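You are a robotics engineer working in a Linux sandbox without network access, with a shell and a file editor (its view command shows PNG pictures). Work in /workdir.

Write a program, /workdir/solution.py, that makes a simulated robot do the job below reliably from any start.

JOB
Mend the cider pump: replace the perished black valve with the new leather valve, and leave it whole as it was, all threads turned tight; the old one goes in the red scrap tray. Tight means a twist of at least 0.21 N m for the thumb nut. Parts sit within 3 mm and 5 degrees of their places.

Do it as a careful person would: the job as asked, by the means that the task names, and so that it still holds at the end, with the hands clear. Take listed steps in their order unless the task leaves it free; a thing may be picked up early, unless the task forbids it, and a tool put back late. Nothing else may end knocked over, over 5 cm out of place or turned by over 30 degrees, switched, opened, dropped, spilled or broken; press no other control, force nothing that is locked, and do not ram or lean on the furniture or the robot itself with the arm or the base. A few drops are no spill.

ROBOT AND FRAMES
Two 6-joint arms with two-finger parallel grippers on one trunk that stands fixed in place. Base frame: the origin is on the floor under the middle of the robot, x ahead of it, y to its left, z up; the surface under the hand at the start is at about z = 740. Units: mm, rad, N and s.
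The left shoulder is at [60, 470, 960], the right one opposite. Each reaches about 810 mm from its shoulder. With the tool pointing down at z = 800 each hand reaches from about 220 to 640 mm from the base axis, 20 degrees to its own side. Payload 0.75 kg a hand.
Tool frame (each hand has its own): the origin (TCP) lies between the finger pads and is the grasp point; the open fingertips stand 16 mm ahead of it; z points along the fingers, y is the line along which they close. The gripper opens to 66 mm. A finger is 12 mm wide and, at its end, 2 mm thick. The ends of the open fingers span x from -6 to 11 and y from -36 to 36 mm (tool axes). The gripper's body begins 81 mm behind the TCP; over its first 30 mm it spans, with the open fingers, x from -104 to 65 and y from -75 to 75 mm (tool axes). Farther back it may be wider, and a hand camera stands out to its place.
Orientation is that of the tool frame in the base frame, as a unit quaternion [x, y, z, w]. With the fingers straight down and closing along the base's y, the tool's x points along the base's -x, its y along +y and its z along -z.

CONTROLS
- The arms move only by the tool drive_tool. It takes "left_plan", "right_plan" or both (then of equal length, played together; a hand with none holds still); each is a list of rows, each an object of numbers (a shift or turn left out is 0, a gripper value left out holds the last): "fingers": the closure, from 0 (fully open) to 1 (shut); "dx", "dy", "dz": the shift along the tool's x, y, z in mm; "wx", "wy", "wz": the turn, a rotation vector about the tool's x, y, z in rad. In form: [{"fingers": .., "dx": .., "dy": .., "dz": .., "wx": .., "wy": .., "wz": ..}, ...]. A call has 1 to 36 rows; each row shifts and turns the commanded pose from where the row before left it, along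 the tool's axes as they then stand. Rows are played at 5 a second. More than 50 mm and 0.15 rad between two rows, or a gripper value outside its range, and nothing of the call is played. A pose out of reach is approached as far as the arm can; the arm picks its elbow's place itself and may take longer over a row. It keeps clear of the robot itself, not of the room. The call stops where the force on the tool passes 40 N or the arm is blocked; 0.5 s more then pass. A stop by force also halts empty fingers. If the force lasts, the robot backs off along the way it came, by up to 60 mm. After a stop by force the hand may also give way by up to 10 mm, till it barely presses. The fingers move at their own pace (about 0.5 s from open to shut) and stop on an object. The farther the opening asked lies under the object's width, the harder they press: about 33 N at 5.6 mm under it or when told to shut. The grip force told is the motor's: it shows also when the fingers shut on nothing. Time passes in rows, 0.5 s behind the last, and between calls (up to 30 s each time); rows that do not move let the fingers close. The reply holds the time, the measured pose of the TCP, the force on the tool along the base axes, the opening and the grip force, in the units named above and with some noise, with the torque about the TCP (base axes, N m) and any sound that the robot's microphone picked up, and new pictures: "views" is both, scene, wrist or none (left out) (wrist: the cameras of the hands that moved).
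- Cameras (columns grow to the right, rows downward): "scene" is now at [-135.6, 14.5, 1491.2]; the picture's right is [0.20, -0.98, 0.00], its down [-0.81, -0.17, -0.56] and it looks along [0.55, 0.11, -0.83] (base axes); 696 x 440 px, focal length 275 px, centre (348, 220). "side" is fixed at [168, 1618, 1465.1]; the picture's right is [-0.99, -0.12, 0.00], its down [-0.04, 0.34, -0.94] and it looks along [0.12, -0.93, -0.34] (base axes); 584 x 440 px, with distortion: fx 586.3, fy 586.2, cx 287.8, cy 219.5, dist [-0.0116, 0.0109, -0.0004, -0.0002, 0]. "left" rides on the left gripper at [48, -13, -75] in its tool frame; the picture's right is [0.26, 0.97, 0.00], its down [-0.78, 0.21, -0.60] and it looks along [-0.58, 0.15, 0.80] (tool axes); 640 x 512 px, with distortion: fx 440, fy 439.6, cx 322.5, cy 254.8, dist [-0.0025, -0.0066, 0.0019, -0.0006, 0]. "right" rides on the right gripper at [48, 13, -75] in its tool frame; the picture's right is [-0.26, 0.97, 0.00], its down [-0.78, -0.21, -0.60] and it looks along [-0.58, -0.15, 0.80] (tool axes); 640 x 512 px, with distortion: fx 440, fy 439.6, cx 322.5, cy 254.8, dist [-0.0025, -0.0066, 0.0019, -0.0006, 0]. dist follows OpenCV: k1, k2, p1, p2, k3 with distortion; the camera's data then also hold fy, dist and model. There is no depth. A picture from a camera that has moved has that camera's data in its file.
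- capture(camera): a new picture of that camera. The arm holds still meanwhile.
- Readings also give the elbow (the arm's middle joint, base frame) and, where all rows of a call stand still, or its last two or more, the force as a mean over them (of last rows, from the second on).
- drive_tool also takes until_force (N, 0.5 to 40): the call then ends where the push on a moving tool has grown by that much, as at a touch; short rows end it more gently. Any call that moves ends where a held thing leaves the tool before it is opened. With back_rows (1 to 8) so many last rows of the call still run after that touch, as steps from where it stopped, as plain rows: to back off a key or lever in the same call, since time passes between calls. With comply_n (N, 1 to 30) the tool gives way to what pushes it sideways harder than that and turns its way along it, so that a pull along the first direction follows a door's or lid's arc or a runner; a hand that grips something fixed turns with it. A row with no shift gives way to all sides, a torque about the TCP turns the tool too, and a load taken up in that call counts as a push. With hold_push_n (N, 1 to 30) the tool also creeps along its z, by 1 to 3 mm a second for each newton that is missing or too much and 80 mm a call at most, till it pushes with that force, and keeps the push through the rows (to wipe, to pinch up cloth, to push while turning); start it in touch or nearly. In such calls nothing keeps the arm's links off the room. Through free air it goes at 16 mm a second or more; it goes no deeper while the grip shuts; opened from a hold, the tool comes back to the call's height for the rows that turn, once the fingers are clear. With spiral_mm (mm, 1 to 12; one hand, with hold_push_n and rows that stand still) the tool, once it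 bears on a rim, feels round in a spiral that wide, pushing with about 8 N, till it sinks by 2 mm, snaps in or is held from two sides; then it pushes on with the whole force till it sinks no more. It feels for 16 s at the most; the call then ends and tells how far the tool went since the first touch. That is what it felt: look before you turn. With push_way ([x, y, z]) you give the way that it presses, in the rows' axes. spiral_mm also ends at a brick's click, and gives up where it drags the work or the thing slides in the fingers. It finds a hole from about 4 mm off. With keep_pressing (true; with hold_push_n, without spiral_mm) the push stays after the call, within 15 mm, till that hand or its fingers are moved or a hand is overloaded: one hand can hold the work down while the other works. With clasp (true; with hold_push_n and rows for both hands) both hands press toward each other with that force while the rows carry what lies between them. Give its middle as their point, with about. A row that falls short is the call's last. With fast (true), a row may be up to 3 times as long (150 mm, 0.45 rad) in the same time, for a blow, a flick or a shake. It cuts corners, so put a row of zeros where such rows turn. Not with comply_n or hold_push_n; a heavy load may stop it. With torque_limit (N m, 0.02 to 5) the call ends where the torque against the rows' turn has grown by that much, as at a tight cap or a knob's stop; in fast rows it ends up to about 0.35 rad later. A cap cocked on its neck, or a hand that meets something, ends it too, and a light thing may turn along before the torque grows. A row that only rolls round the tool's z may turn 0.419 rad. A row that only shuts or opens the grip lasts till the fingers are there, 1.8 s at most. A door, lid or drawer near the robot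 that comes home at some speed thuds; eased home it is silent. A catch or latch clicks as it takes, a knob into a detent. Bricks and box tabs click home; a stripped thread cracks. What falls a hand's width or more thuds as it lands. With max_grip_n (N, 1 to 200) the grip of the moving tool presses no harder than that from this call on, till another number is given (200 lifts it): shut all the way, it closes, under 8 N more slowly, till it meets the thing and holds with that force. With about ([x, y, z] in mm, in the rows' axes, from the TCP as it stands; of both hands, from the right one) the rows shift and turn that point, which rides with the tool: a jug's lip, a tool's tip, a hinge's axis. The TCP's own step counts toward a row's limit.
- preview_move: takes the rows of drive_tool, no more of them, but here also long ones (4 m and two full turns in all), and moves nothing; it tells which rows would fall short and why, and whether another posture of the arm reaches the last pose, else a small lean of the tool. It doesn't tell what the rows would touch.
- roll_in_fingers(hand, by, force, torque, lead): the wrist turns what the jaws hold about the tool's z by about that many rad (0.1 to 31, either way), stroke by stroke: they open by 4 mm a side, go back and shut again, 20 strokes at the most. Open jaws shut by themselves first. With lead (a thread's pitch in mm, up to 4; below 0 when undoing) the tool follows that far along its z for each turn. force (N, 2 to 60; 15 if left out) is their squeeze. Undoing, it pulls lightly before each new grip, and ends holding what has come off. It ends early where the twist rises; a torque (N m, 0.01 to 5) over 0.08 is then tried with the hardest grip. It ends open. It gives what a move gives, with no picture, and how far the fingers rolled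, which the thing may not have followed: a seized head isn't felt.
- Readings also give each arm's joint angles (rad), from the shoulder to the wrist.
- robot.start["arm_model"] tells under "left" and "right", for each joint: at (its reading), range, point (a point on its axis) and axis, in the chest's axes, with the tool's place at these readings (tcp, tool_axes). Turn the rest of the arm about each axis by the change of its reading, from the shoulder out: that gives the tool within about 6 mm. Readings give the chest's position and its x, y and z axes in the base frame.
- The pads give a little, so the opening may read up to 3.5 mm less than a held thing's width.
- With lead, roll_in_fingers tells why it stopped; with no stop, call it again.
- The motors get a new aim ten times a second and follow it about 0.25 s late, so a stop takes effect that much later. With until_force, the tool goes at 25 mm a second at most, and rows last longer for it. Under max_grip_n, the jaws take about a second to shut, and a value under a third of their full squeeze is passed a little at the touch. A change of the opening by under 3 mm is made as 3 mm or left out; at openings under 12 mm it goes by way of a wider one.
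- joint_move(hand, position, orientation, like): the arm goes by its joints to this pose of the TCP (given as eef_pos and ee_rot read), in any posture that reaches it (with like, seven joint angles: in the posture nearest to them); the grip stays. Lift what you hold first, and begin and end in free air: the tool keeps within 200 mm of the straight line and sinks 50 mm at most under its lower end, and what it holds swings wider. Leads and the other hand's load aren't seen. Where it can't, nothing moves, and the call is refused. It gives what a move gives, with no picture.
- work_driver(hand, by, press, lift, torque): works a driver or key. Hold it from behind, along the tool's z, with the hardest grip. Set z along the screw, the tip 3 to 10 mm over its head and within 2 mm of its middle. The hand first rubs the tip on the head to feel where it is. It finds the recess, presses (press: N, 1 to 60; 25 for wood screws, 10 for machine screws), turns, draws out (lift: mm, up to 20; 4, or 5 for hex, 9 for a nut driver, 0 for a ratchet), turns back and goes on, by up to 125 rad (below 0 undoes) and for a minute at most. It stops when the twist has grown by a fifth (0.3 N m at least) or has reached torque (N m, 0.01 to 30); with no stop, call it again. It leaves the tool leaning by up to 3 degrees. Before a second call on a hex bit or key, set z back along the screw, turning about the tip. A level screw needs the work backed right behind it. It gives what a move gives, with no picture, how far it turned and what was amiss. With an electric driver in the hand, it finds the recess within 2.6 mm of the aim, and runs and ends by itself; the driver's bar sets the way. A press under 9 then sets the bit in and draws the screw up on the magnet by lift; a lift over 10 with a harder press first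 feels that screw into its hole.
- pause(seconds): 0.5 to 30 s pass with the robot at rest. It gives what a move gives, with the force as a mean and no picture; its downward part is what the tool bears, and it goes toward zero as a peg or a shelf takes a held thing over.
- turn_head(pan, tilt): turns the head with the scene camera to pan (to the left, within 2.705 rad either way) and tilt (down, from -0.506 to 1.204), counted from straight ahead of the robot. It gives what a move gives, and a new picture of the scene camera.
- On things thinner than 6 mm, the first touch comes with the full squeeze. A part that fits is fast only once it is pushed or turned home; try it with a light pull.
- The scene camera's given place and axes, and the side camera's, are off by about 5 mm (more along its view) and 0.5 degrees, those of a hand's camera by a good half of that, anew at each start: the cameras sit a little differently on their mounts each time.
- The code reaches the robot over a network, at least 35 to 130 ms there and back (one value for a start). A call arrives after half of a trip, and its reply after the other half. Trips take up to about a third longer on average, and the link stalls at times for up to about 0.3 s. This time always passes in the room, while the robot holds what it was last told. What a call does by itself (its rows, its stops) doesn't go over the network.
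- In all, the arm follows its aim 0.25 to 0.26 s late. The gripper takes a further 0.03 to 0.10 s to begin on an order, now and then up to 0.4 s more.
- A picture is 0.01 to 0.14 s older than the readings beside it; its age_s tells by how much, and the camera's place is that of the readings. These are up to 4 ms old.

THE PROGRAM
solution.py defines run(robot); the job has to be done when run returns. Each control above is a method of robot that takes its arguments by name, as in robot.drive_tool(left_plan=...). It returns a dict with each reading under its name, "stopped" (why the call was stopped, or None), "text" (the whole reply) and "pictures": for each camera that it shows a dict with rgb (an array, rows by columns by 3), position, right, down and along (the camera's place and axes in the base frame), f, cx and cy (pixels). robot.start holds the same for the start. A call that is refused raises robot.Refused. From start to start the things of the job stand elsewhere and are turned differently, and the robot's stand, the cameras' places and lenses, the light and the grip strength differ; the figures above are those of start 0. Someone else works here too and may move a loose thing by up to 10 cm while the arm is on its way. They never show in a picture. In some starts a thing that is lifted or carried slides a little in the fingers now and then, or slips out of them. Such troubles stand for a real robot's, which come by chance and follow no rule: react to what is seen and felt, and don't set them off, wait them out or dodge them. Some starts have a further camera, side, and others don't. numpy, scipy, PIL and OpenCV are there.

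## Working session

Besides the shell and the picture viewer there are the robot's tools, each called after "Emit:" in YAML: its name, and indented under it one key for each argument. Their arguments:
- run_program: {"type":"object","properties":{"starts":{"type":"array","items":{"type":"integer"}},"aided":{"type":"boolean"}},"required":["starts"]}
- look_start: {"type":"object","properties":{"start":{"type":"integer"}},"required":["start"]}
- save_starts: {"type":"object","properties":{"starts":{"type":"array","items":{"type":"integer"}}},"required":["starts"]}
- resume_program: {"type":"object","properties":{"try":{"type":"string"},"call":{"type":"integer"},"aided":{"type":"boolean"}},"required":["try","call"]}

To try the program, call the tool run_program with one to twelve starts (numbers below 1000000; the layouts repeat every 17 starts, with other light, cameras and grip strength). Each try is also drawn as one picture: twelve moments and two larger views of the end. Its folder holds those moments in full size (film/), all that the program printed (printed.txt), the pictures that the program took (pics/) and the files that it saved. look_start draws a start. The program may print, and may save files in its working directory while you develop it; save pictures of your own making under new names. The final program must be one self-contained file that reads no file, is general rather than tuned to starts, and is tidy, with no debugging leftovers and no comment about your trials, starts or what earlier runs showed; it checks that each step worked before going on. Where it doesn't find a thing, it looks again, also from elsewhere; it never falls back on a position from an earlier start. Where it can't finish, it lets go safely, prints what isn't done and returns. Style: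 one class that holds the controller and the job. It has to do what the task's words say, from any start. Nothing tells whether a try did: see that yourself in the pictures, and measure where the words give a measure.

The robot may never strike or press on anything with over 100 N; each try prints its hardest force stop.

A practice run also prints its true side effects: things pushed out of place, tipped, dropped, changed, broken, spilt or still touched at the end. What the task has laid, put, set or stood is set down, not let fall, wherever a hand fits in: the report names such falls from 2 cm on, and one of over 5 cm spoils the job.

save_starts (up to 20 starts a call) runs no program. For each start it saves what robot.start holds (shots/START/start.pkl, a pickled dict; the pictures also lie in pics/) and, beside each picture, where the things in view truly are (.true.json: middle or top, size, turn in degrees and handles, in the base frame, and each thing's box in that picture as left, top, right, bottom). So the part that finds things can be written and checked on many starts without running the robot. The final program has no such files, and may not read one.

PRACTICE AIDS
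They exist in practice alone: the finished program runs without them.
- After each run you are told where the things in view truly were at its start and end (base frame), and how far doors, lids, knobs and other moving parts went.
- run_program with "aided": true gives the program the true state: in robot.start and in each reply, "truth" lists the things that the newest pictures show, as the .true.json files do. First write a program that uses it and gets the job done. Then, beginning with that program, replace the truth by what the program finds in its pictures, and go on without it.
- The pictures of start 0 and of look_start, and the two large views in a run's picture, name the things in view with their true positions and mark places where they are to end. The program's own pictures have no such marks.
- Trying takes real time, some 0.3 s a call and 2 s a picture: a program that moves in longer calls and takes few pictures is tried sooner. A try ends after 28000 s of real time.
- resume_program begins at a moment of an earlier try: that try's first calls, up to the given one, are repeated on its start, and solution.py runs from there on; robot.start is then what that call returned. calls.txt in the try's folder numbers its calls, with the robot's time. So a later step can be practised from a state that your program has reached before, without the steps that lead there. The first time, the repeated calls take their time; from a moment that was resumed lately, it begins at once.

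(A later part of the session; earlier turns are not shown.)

```bash
cd /workdir && wc -l src/*.py && cat mk.sh && cat dev.py
```

```text
   82 src/a_geom.py
  144 src/b_solid.py
   77 src/c_parts.py
  279 src/d_view.py
  166 src/e_arm.py
   80 src/f_body.py
  213 src/m_core.py
  215 src/n_world.py
  176 src/o_plan.py
  386 src/p_job.py
    4 src/z_run.py
 1822 total
#!/bin/sh
# mk.sh: final program; mk.sh dev [LAST [RUN STEP]]: with the logging subclass, stopping before step LAST, resuming at STEP of RUN
cd /workdir
if [ "$1" = dev ]; then
 cat src/[a-y]_*.py dev.py > solution.py
 echo "LAST=${2:-None}" >> solution.py
 if [ -n "$3" ]; then echo "RESUME=('$3',$4)" >> solution.py; grep "STEP $4 " runs/$3/dev.txt; else echo "RESUME=None" >> solution.py; fi
else cat src/[a-z]_*.py > solution.py; fi
python3 -m py_compile solution.py

import pickle,time,traceback
np.set_printoptions(suppress=True,linewidth=200,precision=1)
MAXREC=6
TRUE={'plunger':'pump plunger','foot':'cider pump foot','barrel':'copper barrel','head':'pump head','guard':'valve guard','old valve':'perished black valve','new valve':'new leather valve','tray':'red scrap tray'}
class Counted:
    def __init__(s,r,n=0): s.r=r;s.n=n;s.start=r.start;s.Refused=r.Refused;s.truth=None
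    def __getattr__(s,k):
        def call(**a):
            out=getattr(s.r,k)(**a);s.n+=1
            if k=='capture': s.truth=out.get('truth')
            for l in out['text'].split('\n'):
                if 'sound' in l.lower() or 'hear' in l.lower(): print('  #%d SOUND'%s.n,l[:150])
            if out.get('stopped'): print('  #%d STOP'%s.n,out['stopped'][:130])
            return out
        return call
class Dev(PumpMender):
    STATE=('motors','belief','doubt','mounts','things','arms')
    def __init__(s,robot):
        s.log=[];s.calls=[];s.marks={};s.first=0
        s.nrec=0
        if RESUME and robot.start['time']>5:
            L=pickle.load(open('/workdir/runs/%s/log.pkl'%RESUME[0],'rb'));n,st=L['marks'][RESUME[1]]
            s.robot=Counted(robot,n);s.now=st.pop('now');s.__dict__.update(pickle.loads(st['p']));s.first=RESUME[1];s.slots=st['slots'];s.marks={k:v for k,v in L['marks'].items() if k<RESUME[1]}
            assert abs(robot.start['time']-s.now['time'])<3,'not the resumed moment'
            if s.things.pop('knob',0):
                for n in ('plunger','head'): s.things[n]=Record(parent='foot',place=SEATS[n].copy())
            for m in s.motors.values():
                if not hasattr(m,'pivot'): m.pivot=np.array([280.,0,1090]);m.lag=LAG_MEAN;m.doubt=np.diag(LAG_SPREAD**2)
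        else: super().__init__(Counted(robot))
    def p(s,*a): print('  #%d t%.0f'%(s.robot.n,s.now['time']),*a)
    def drive(s,h,rows,**o):
        r=super().drive(h,rows,**o);m=s.motors[h]
        s.calls.append(dict(n=s.robot.n,h=h,aim=m.aim.copy(),q=s.joints(h),lag=m.lag.copy(),pivot=m.pivot,F=np.array(s.now[h+'_contact_force']),M=np.array(s.now[h+'_wrist_torque']),w=s.width(h),stop=r,tool=s.tool(h),rows=len(rows),fing='fingers' in rows[0] or 'dx' not in rows[0],held=s.group(h)[1:2]))
        return r
    def view(s,h):
        v=super().view(h);v.i=len(s.log)
        s.log.append(dict(h=h,tag='#%d'%s.robot.n,jpg=cv2.imencode('.jpg',v.rgb,[1,95])[1],pose=v.pose,focal=v.focal,centre=v.centre,mount=s.mounts[h],width=s.width(h),tool=s.tool(h),truth=s.robot.truth,world={n:s.pose(n) for n in s.things},hiding=v.hiding,parents={n:t.parent for n,t in s.things.items()},fits=[]))
        return v
    def match(s,view,name,guesses,spread,reach):
        global fit
        old=fit;got=[]
        def spy(*a): got.append(old(*a));return got[-1]
        fit=spy
        try: r=super().match(view,name,guesses,spread,reach)
        finally: fit=old
        if got:
            b=r or max(got,key=lambda f:f.quality+f.colour/2)
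            s.log[view.i]['fits'].append((name,s.shape(name)[1],b.pose,view.pose,r is not None,b.quality,b.colour,b.count))
            s.p('v%d %s %s q%.2f c%.2f n%d'%(view.i,name,'ok' if r else 'BAD',b.quality,b.colour,b.count),'d',b.pose[:3,3]-guesses[0][:3,3] if len(guesses)==1 else b.pose[:3,3],'tilt %.1f'%np.degrees(np.arccos(min(1,b.pose[2,2]))),s.err(name,b.pose) if name!='foot' else '')
        return r
    def err(s,name,pose):
        T=[o for o in s.robot.truth or [] if 'centre' in o and o['name']==TRUE.get(name,'thumb nut')]
        if not T: return ''
        o=min(T,key=lambda o:np.linalg.norm(pose[:2,3]-o['centre'][:2]));c=apply(pose,(0,-17.5*(name=='head'),o['size'][2]/2-(name=='head')))
        F=[o for o in s.robot.truth if 'centre' in o and o['name']==TRUE['foot']]
        off=np.r_[s.pose('foot')[:2,3]-F[0]['centre'][:2],0] if F else 0
        return 'err %s true %s yaw %.0f tilt %.0f'%(c-o['centre']-off,o['centre'],o['yaw'],o['tilt'])
    def slide(s,h,goal,point,end,stride=5.):
        n=s.robot.n;r=super().slide(h,goal,point,end,stride);s.p('slide to %.0f x%d: %.1f aside'%(end,s.robot.n-n,r),np.degrees(gap(s.tool(h),goal,point)[3:]),gap(s.tool(h),goal,point)[:2],'F',s.now[h+'_contact_force']);return r
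    def settle(s,h,goal,within,point=(0,0,0),tries=8):
        n=s.robot.n;super().settle(h,goal,within,point,tries);g=gap(s.tool(h),goal,point);s.p('settle x%d'%(s.robot.n-n),g[:3],np.degrees(g[3:]))
    def clamp(s,h,n):
        try: super().clamp(h,n)
        finally: s.p('clamp',h,n,s.width(h),s.now[h+'_gripper_force'])
    def comes_away(s,h):
        z=s.tool(h)[2,3];r=super().comes_away(h);s.p('pull',r,'%.1f'%(s.tool(h)[2,3]-z),s.width(h));return r
    def wring(s,n,k): c=s.robot.n;r=super().wring(n,k);s.p('wring %.2f x%d'%(r,s.robot.n-c),s.width(k.hand));return r
    def recover(s,n):
        s.p('RECOVER',n,[l.strip()[-30:] for l in traceback.format_exception(s.why)[-3:-1] for l in l.split('\n')[:1]] if s.why else '');s.nrec+=1
        if s.nrec>MAXREC: raise RuntimeError('dev limit')
        super().recover(n)
    why=None
    def rise(s,n,p): r=super().rise(n,p);s.p('rise %.1f'%r);return r
    def pass_gate(s,n,p,g): s.p('gate',n,g);super().pass_gate(n,p,g)
    def turning(s,n,hands,arcs):
        b=super().turning(n,hands,arcs)
        if b: s.p('turning',arcs,b.hand,'span %.1f lean %.2f'%(b.span,b.lean))
        return b
    def take(s,n,g): s.p('take',n,g.hand,'lean %.2f merit %.2f to'%(np.arccos(min(1,-g.hold[2,2])),g.merit),g.target[:3,3]);super().take(n,g)
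    def follow(s,h,g):
        t=s.now['time'];super().follow(h,g);s.p('went',h,g[:3,3],'off',s.tool(h)[:3,3]-g[:3,3],'%.0fs'%(s.now['time']-t))
    def steps(s): return super().steps()[s.first:LAST]
    def persist(s,step,*a):
        k=s.first;s.first+=1;s.p('=== STEP',k,a[0])
        s.marks[k]=(s.robot.n,dict(p=pickle.dumps({n:getattr(s,n) for n in s.STATE}),slots=s.slots,now={n:v for n,v in s.now.items() if n!='pictures'}))
        def spy(*a):
            try: return step(*a)
            except LookupError as e: s.why=e;raise
        super().persist(spy,*a)
def run(robot):
    import sys,os,io,contextlib
    d=Dev(robot);buf=io.StringIO()
    try:
        with contextlib.redirect_stdout(buf):
            try: d.mend()
            except Exception: print(traceback.format_exc())
    finally:
        t=buf.getvalue();open('dev.txt','w').write(t);pickle.dump(dict(log=d.log,marks=d.marks,calls=d.calls,arms=d.arms),open('log.pkl','wb'))
        print('t%.0f'%d.now['time'],' | '.join([l.strip()[:110] for l in t.split('\n') if any(k in l for k in ('RECOVER','Stopped','SOUND','Error','could not'))][:8]),'| steps done:',t.count('Done:'))
```

```bash
cd /workdir && cat src/p_job.py
```

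```text
    # ------------------------------------------------------------ taking and putting

    def approach(self, hand, name, hold):
        """Brings the open jaws round the part, looking at it twice on the way in."""
        self.jaws(hand, PARTS[name].opening)
        for _ in range(4):
            planned = self.pose(name)
            self.travel(hand, backed(planned @ hold, PARTS[name].standoff))
            self.sight(hand, name)
            if np.linalg.norm(gap(planned, self.pose(name), (0, 0, 0))[:3]) < 14:
                break
            if self.merits(hand, name, [self.pose(name) @ hold])[0].max() < 0.3:
                raise LookupError(None)
        near = backed(self.pose(name) @ hold, 0.6 * PARTS[name].standoff)
        self.move(hand, near)
        self.settle(hand, near, (2, 4, 0.04, 0.04), tries=3)
        self.sight(hand, name)
        self.move(hand, backed(self.pose(name) @ hold, 2), pace=9)
        self.centre(hand, name, hold)

    def centre(self, hand, name, hold):
        self.settle(hand, self.pose(name) @ hold, (1.2, 1.6, 0.03, 0.03), PARTS[name].pad)
        self.relax(hand)

    def clamp(self, hand, name):
        self.jaws(hand, 0)
        if not self.holds(hand, name):
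            self.withdraw(hand, name)
            raise LookupError('foot' if self.is_seated(hand, name) else name)

    def withdraw(self, hand, name):
        self.jaws(hand, PARTS[name].opening)
        self.move(hand, backed(self.tool(hand), 0.75 * PARTS[name].standoff))

    def lift(self, hand, name):
        """Takes the part in the shut jaws over from what it stood on; the piston brings the head along."""
        start, stood = self.tool(hand), self.things[name]
        place = inverse(start) @ self.pose(name)
        place[1, 3] -= apply(place, UP * PARTS[name].height)[1]
        self.things[name] = Record(parent=hand, place=place)
        if name == 'plunger':
            self.things['head'] = Record(parent=name, place=HEAD_ON_PISTON)
        height = PARTS[name].lift if stood.parent == 'foot' else 22
        if self.slide(hand, start, self.point(name), height, stride=11) < height - 8:
            self.slide(hand, start, self.point(name), -4)
            self.release(name, stood.parent, stood.place, hand)
            raise LookupError(None)
        self.check_hold(hand, name)

    def take(self, name, grip):
        self.approach(grip.hand, name, grip.hold)
        self.clamp(grip.hand, name)
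        self.lift(grip.hand, name)

    def goal(self, name, parent, place):
        """The tool's pose that has the held part at a place on the parent."""
        return self.pose(parent) @ place @ inverse(self.things[name].place)

    def point(self, name):
        """The bottom middle of the held part, in the tool's axes."""
        return self.things[name].place[:3, 3]

    def bring(self, name, parent, place, turns):
        """Carries the held part to just over its place, at the best of the turns; gives the place so turned."""
        hand = self.holder(name)
        for _ in range(4):
            chosen, merit = self.best_turn(name, parent, place, turns)
            if merit < 0.15:
                raise LookupError(None)
            planned = self.goal(name, parent, chosen)
            self.travel(hand, backed(planned, up=PARTS[name].lift if parent == 'foot' else 32))
            self.check_hold(hand, name)
            if parent == 'foot':
                self.inspect(name)
            if np.linalg.norm(gap(planned, self.goal(name, parent, chosen), self.point(name))[:3]) < 12:
                return chosen
        raise LookupError(parent)

    def release(self, name, parent, place, watcher):
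        hand, pose, target = self.holder(name), self.pose(name), self.pose(parent) @ place
        self.note(name, parent, standing(*pose[:2, 3], target[2, 3], heading(pose[:3, 0])))
        if name == 'plunger' and parent == 'foot':
            self.things['head'] = Record(parent=parent, place=SEATS['head'])
        self.relax(hand)
        self.withdraw(hand, name)
        self.sight(watcher, name)

    def put(self, name, parent, place):
        """Sets the held part down on the table or in the tray."""
        hand, place = self.holder(name), self.bring(name, parent, place, TURNS)
        goal = self.goal(name, parent, place)
        self.move(hand, backed(goal, up=10), pace=7)
        self.settle(hand, backed(goal, up=10), (5, 4, 0.025, 0.06), self.point(name), tries=3)
        if self.slide(hand, goal, self.point(name), -14) > 9:
            raise LookupError(None)
        self.release(name, parent, place, hand)

    def pass_gate(self, name, place, gate):
        """Lowers the held part through a narrow place, lifting it and looking anew where it doesn't go."""
        hand, (above, through, below, guide) = self.holder(name), gate
        within = 0.8, 2.2, 0.015 if name in TALL else 0.03, 0.012 if name == 'plunger' else 0.05
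        for attempt in range(7):
            aside = (inverse(self.pose('foot')) @ self.pose(guide))[:3, 3] * (1, 1, 0)
            goal = self.goal(name, 'foot', frame(aside + level(2.4 * attempt) * 0.8 * (attempt > 1)) @ place)
            self.slide(hand, goal, self.point(name), above + 2, stride=10)
            self.settle(hand, backed(goal, up=above), within, self.point(name), tries=6)
            height = self.slide(hand, goal, self.point(name), below)
            if max(height, self.rise(name, place)) < through:
                return
            self.slide(hand, goal, self.point(name), above + 10, stride=10)
            self.inspect(name)
        self.slide(hand, self.goal(name, 'foot', place), self.point(name), PARTS[name].lift, stride=11)
        raise LookupError(None)

    def insert(self, name, place, turns):
        """Sets the held part in its seat, under the eye of the other hand."""
        hand, place = self.holder(name), self.bring(name, 'foot', place, turns)
        for gate in PARTS[name].gates:
            self.pass_gate(name, place, gate)
        if name == 'plunger':
            self.slide(hand, self.goal(name, 'foot', place), self.point(name), -2, stride=12)
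        self.release(name, 'foot', place, PARTNER[hand])

    def persist(self, step, *arguments):
        """Tries a step until it says that it is done, setting right what goes amiss on the way."""
        amiss = []
        for _ in range(8):
            try:
                while amiss:
                    self.recover(amiss[-1])
                    amiss.pop()
                if step(*arguments):
                    return
            except LookupError as trouble:
                amiss = [name for name in amiss if name != trouble.args[0]] + [trouble.args[0]]
        raise RuntimeError(f'it went wrong too often with the {arguments[0]}')

    def free_hands(self):
        """Sets down what is still held, and draws empty hands straight back from what they may be close to."""
        for hand in sorted(SIDES, key=lambda hand: self.held(hand) is not None):
            name, tool = self.held(hand), self.tool(hand)
            if name and self.holds(hand, name):
                self.set_aside(name)
            elif not self.motors[hand].resting:
                if name:
                    self.note(name, 'table', standing(*self.pose(name)[:2, 3], TABLE))
                self.glide(hand, self.straight(hand, tool, backed(tool, 35)) or [self.joints(hand)], 12)

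    def recover(self, name):
        """Frees the hands, and looks for a part that was not where it should be."""
        self.free_hands()
        if name:
            self.seek(name)

    def set_aside(self, name):
        for enough, spot in product((0.85, 0.4), self.parking(name)):
            if self.best_turn(name, 'table', spot, TURNS)[1] > enough:
                return self.put(name, 'table', spot)
        raise RuntimeError(f'there is no room for the {name}')

    def park(self, name):
        """Takes a part off the pump and stands it on the table."""
        if self.things[name].parent != 'table':
            grip = self.grip_for(name, self.parking(name), self.own_hands(name))
            if grip is None:
                raise RuntimeError(f'I cannot get at the {name}')
            self.take(name, grip)
            self.put(name, 'table', grip.target)
        return True

    def fetch(self, name, targets, hands, keep_yaw=False, leans=None):
        """Takes up a part for the target that it gives, passing it across the table if one hand can't do both."""
        for _ in range(3):
            grip = self.grip_for(name, targets, hands, keep_yaw, leans)
            if grip is not None:
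                self.take(name, grip)
                return grip.target
            self.pass_across(name, targets[0], hands, leans)
        raise RuntimeError(f'I cannot get the {name} to its place')

    def pass_across(self, name, target, hands, leans):
        now = self.things[name]
        ends = [self.arms[hand].shoulder for hand in SIDES] if len(hands) > 1 else [self.arms[hands[0]].shoulder]
        for spot in sorted(self.parking(name), key=lambda spot: np.linalg.norm(spot[:3, 3] - ends, axis=1).max())[:30]:
            self.things[name] = Record(parent='table', place=spot)
            onward = self.grip_for(name, [target], hands, leans=leans)
            self.things[name] = now
            grip = onward and self.grip_for(name, [spot], self.own_hands(name))
            if grip and min(grip.merit, onward.merit) > 0.55:
                self.take(name, grip)
                return self.put(name, 'table', spot)
        raise RuntimeError(f'I find no place to pass the {name} across')

    def scrap(self, name):
        """Lays a part in the tray; tells whether it lies well inside."""
        self.fetch(name, [self.pose('tray') @ TRAY_FLOOR], self.own_hands(name))
        self.put(name, 'tray', TRAY_FLOOR)
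        self.confirm('tray')
        self.sight('left' if self.pose('tray')[1, 3] >= 0 else 'right', name)
        return np.abs(self.things[name].place[:2, 3]).max() < 30

    def install(self, name, place, within):
        """Brings a part to its place on the foot; tells whether it stands within so many mm of it."""
        foot, keep_yaw = self.pose('foot'), len(PARTS[name].yaws) > 1
        seats = [foot @ place @ standing(0, 0, 0, angle) for angle in (QUARTERS if name == 'guard' else [0])]
        seat = self.fetch(name, seats, self.own_hands(name), keep_yaw)
        self.insert(name, inverse(foot) @ seat, [0.0] if keep_yaw else TURNS)
        return np.linalg.norm(self.things[name].place[:2, 3] - place[:2, 3]) < within

    # ------------------------------------------------------------ the nuts

    def wind(self, name, angle):
        place = self.things[name].place
        place[2, 3] = np.clip(place[2, 3] + angle * THREAD_PITCH / (2 * np.pi), SEATS[name][2, 3], ROD_TOP)

    def turns_to(self, name, height):
        """The angle by which a nut has to be turned to stand at that height on its rod."""
        return (height - self.things[name].place[2, 3]) / THREAD_PITCH * 2 * np.pi

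    def recentre(self, hand, name, hold):
        self.jaws(hand, PARTS[name].opening)
        self.sight(hand, name)
        self.move(hand, self.pose(name) @ hold, pace=30)
        self.centre(hand, name, hold)

    def twist(self, name, strokes, angle, **options):
        """Turns the gripped nut anticlockwise by the angle."""
        hand = strokes.hand
        if strokes.arcs:
            stopped = self.swivel(hand, (inverse(self.tool(hand)) @ self.pose(name))[:3, 3], angle, **options)
        else:
            stopped = self.roll(hand, angle, **options)
        if self.width(hand) < PARTS[name].widths[0]:
            self.withdraw(hand, name)
            raise LookupError('foot')
        self.wind(name, angle)
        return stopped

    def spin(self, name, strokes, way, most):
        """Takes a nut on its rod and yields each time that it is gripped anew for a stroke in that way."""
        hand, angle = strokes.hand, way * strokes.span
        first = turned(strokes.hold, -angle / 2, strokes.arcs)
        self.approach(hand, name, first)
        self.clamp(hand, name)
        for count in range(1, int(most / strokes.span) + 2):
            yield angle
            if strokes.arcs or count % 7 == 0 or self.now['stopped'] or self.width(hand) > PARTS[name].widths[1]:
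                self.recentre(hand, name, first)
                self.clamp(hand, name)
            else:
                self.roll(hand, -angle, [{'fingers': 1 - (PARTS[name].opening - 2) / FULL_WIDTH}], [{}, {'fingers': 1.0}])
        self.withdraw(hand, name)

    def comes_away(self, hand):
        """Pulls lightly at the nut in the jaws; tells whether it follows."""
        start, height = self.tool(hand), 0.0
        for _ in range(4):
            self.edge(hand, backed(start, up=height + 3), (2, 1, 0.05, 0.05), (0, 0, 0), pull=6.0)
            height, before = self.tool(hand)[2, 3] - start[2, 3], height
            if height > 7:
                return True
            if height - before < 1.2:
                break
        self.relax(hand)
        return False

    def unscrew(self, name):
        """Turns a nut off its rod and stands it on the table; an upright hand may turn it on past the rod's end."""
        if self.things[name].parent != 'foot':
            return True
        strokes = self.strokes_for(name)
        hand = strokes.hand
        for angle in self.spin(name, strokes, 1, self.turns_to(name, ROD_TOP) + 14):
            self.twist(name, strokes, angle)
            if self.turns_to(name, ROD_TOP) < (6 if strokes.arcs else 0.1):
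                held = inverse(self.tool(hand)) @ self.pose(name)
                if self.comes_away(hand):
                    self.note(name, 'foot', self.tool(hand) @ held)
                    self.lift(hand, name)
                    self.set_aside(name)
                    return True
        self.wind(name, -12)
        return False

    def start_thread(self, name):
        """Sets a nut on the tip of its rod and turns it till the thread has caught."""
        if self.things[name].parent == 'foot':
            return True
        tip = frame((SEATS[name][0, 3], 0, ROD_TOP))
        plans = filter(None, (self.turning(name, [hand], arcs=True) for hand in SIDES))
        direct = [arcs for arcs in plans if self.grip_for(name, [self.pose('foot') @ tip], [arcs.hand], leans=[arcs.lean])]
        arcs = max(direct, key=lambda plan: plan.score) if direct else self.strokes_for(name, rolls=False)
        hand, first = arcs.hand, turned(arcs.hold, arcs.span / 2, True)
        self.fetch(name, [self.pose('foot') @ tip], [hand], leans=[arcs.lean])
        way = heading(first[:3, 1]) - heading(inverse(self.things[name].place)[:3, 1])
        place = self.bring(name, 'foot', tip, [way])
        for _ in range(6):
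            goal = self.goal(name, 'foot', place)
            self.move(hand, backed(goal, up=6), pace=8)
            self.settle(hand, backed(goal, up=4), (0.7, 1.8, 0.03, 0.06), self.point(name))
            self.slide(hand, goal, self.point(name), -5)
            self.swivel(hand, self.point(name), -arcs.span, press=3.0)
            if not self.comes_away(hand):
                self.things[name] = Record(parent='foot', place=tip)
                self.withdraw(hand, name)
                return True
            self.move(hand, backed(goal, up=PARTS[name].lift), pace=20)
            self.inspect(name)
        raise LookupError(None)

    def tighten(self, name):
        """Turns a nut down to the head, and then on in small steps till the wrist feels it tight."""
        self.start_thread(name)
        strokes, seat = self.strokes_for(name), SEATS[name][2, 3]
        for angle in self.spin(name, strokes, -1, 25 - self.turns_to(name, seat)):
            near = self.turns_to(name, seat) > -10
            if self.twist(name, strokes, angle, **({'torque_limit': 0.15} if near else {})) and near:
                self.recentre(strokes.hand, name, turned(strokes.hold, strokes.span / 2, strokes.arcs))
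                tight = self.wring(name, strokes) >= TIGHT + 0.2 * strokes.lean
                self.jaws(strokes.hand, PARTS[name].opening)
                if tight:
                    self.withdraw(strokes.hand, name)
                    return True
        return False

    def wring(self, name, strokes):
        """Turns the nut on by small steps; gives the greatest twist that it took."""
        hand, most = strokes.hand, 0.0
        self.clamp(hand, name)
        for _ in range(int(strokes.span / 0.1)):
            self.twist(name, strokes, -0.1)
            most = max(most, -self.read(hand)[:3, 2] @ self.now[hand + '_wrist_torque'])
            if most > FIRM + 0.2 * strokes.lean:
                break
        self.relax(hand)
        return most

    # ------------------------------------------------------------ the job

    def survey(self):
        """Finds the pump, the new valve and the tray."""
        self.calibrate_cameras()
        for name, y in (('foot', 0), ('new valve', 330), ('tray', -330)):
            self.note(name, 'table', standing(np.mean(BENCH[0]), y, 0))
        for name, place in SEATS.items():
            self.things[name] = Record(parent='foot', place=place.copy())
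        for name in ('foot', 'tray', 'new valve'):
            self.seek(name)
        self.note('dish', 'table', standing(*self.pose('new valve')[:2, 3], TABLE))
        for hand in SIDES:
            if self.gaze(hand, self.pose('foot')[:3, 3] + UP * 90, 300):
                self.sight(hand, 'foot')
        return True

    def steps(self):
        return ([('find the parts', lambda _: self.survey(), 'search')]
                + [(f'take off the {nut}', self.unscrew, nut) for nut in NUTS]
                + [('lift out the plunger with the head', self.park, 'plunger'),
                   ('lift off the barrel', self.park, 'barrel'),
                   ('take out the valve guard', self.park, 'guard'),
                   ('lay the old valve in the scrap tray', self.scrap, 'old valve'),
                   ('seat the new valve', self.install, 'new valve', SEATS['old valve'], 3.3),
                   ('put back the valve guard', self.install, 'guard', SEATS['guard'], 3.3),
                   ('put back the barrel', self.install, 'barrel', SEATS['barrel'], 3.3),
                   ('put back the plunger with the head', self.install, 'plunger', SEATS['plunger'], 5)]
                + [(f'start the {nut} on its rod', self.start_thread, nut) for nut in NUTS[::-1]]
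                + [(f'tighten the {nut}', self.tighten, nut) for nut in NUTS])

    def let_go(self):
        """Sets down whatever is still held, and takes the hands clear."""
        for action in (self.free_hands, *(partial(self.make_way, hand) for hand in SIDES)):
            try:
                action()
            except (LookupError, RuntimeError, self.robot.Refused) as trouble:
                print(f'A hand could not be cleared: {trouble}')

    def mend(self):
        steps = self.steps()
        try:
            while steps:
                self.persist(*steps[0][1:])
                print('Done:', steps.pop(0)[0])
        except (LookupError, RuntimeError, self.robot.Refused) as trouble:
            print(f'Stopped, as {trouble}. Not done:', '; '.join(step[0] for step in steps))
        self.let_go()
```

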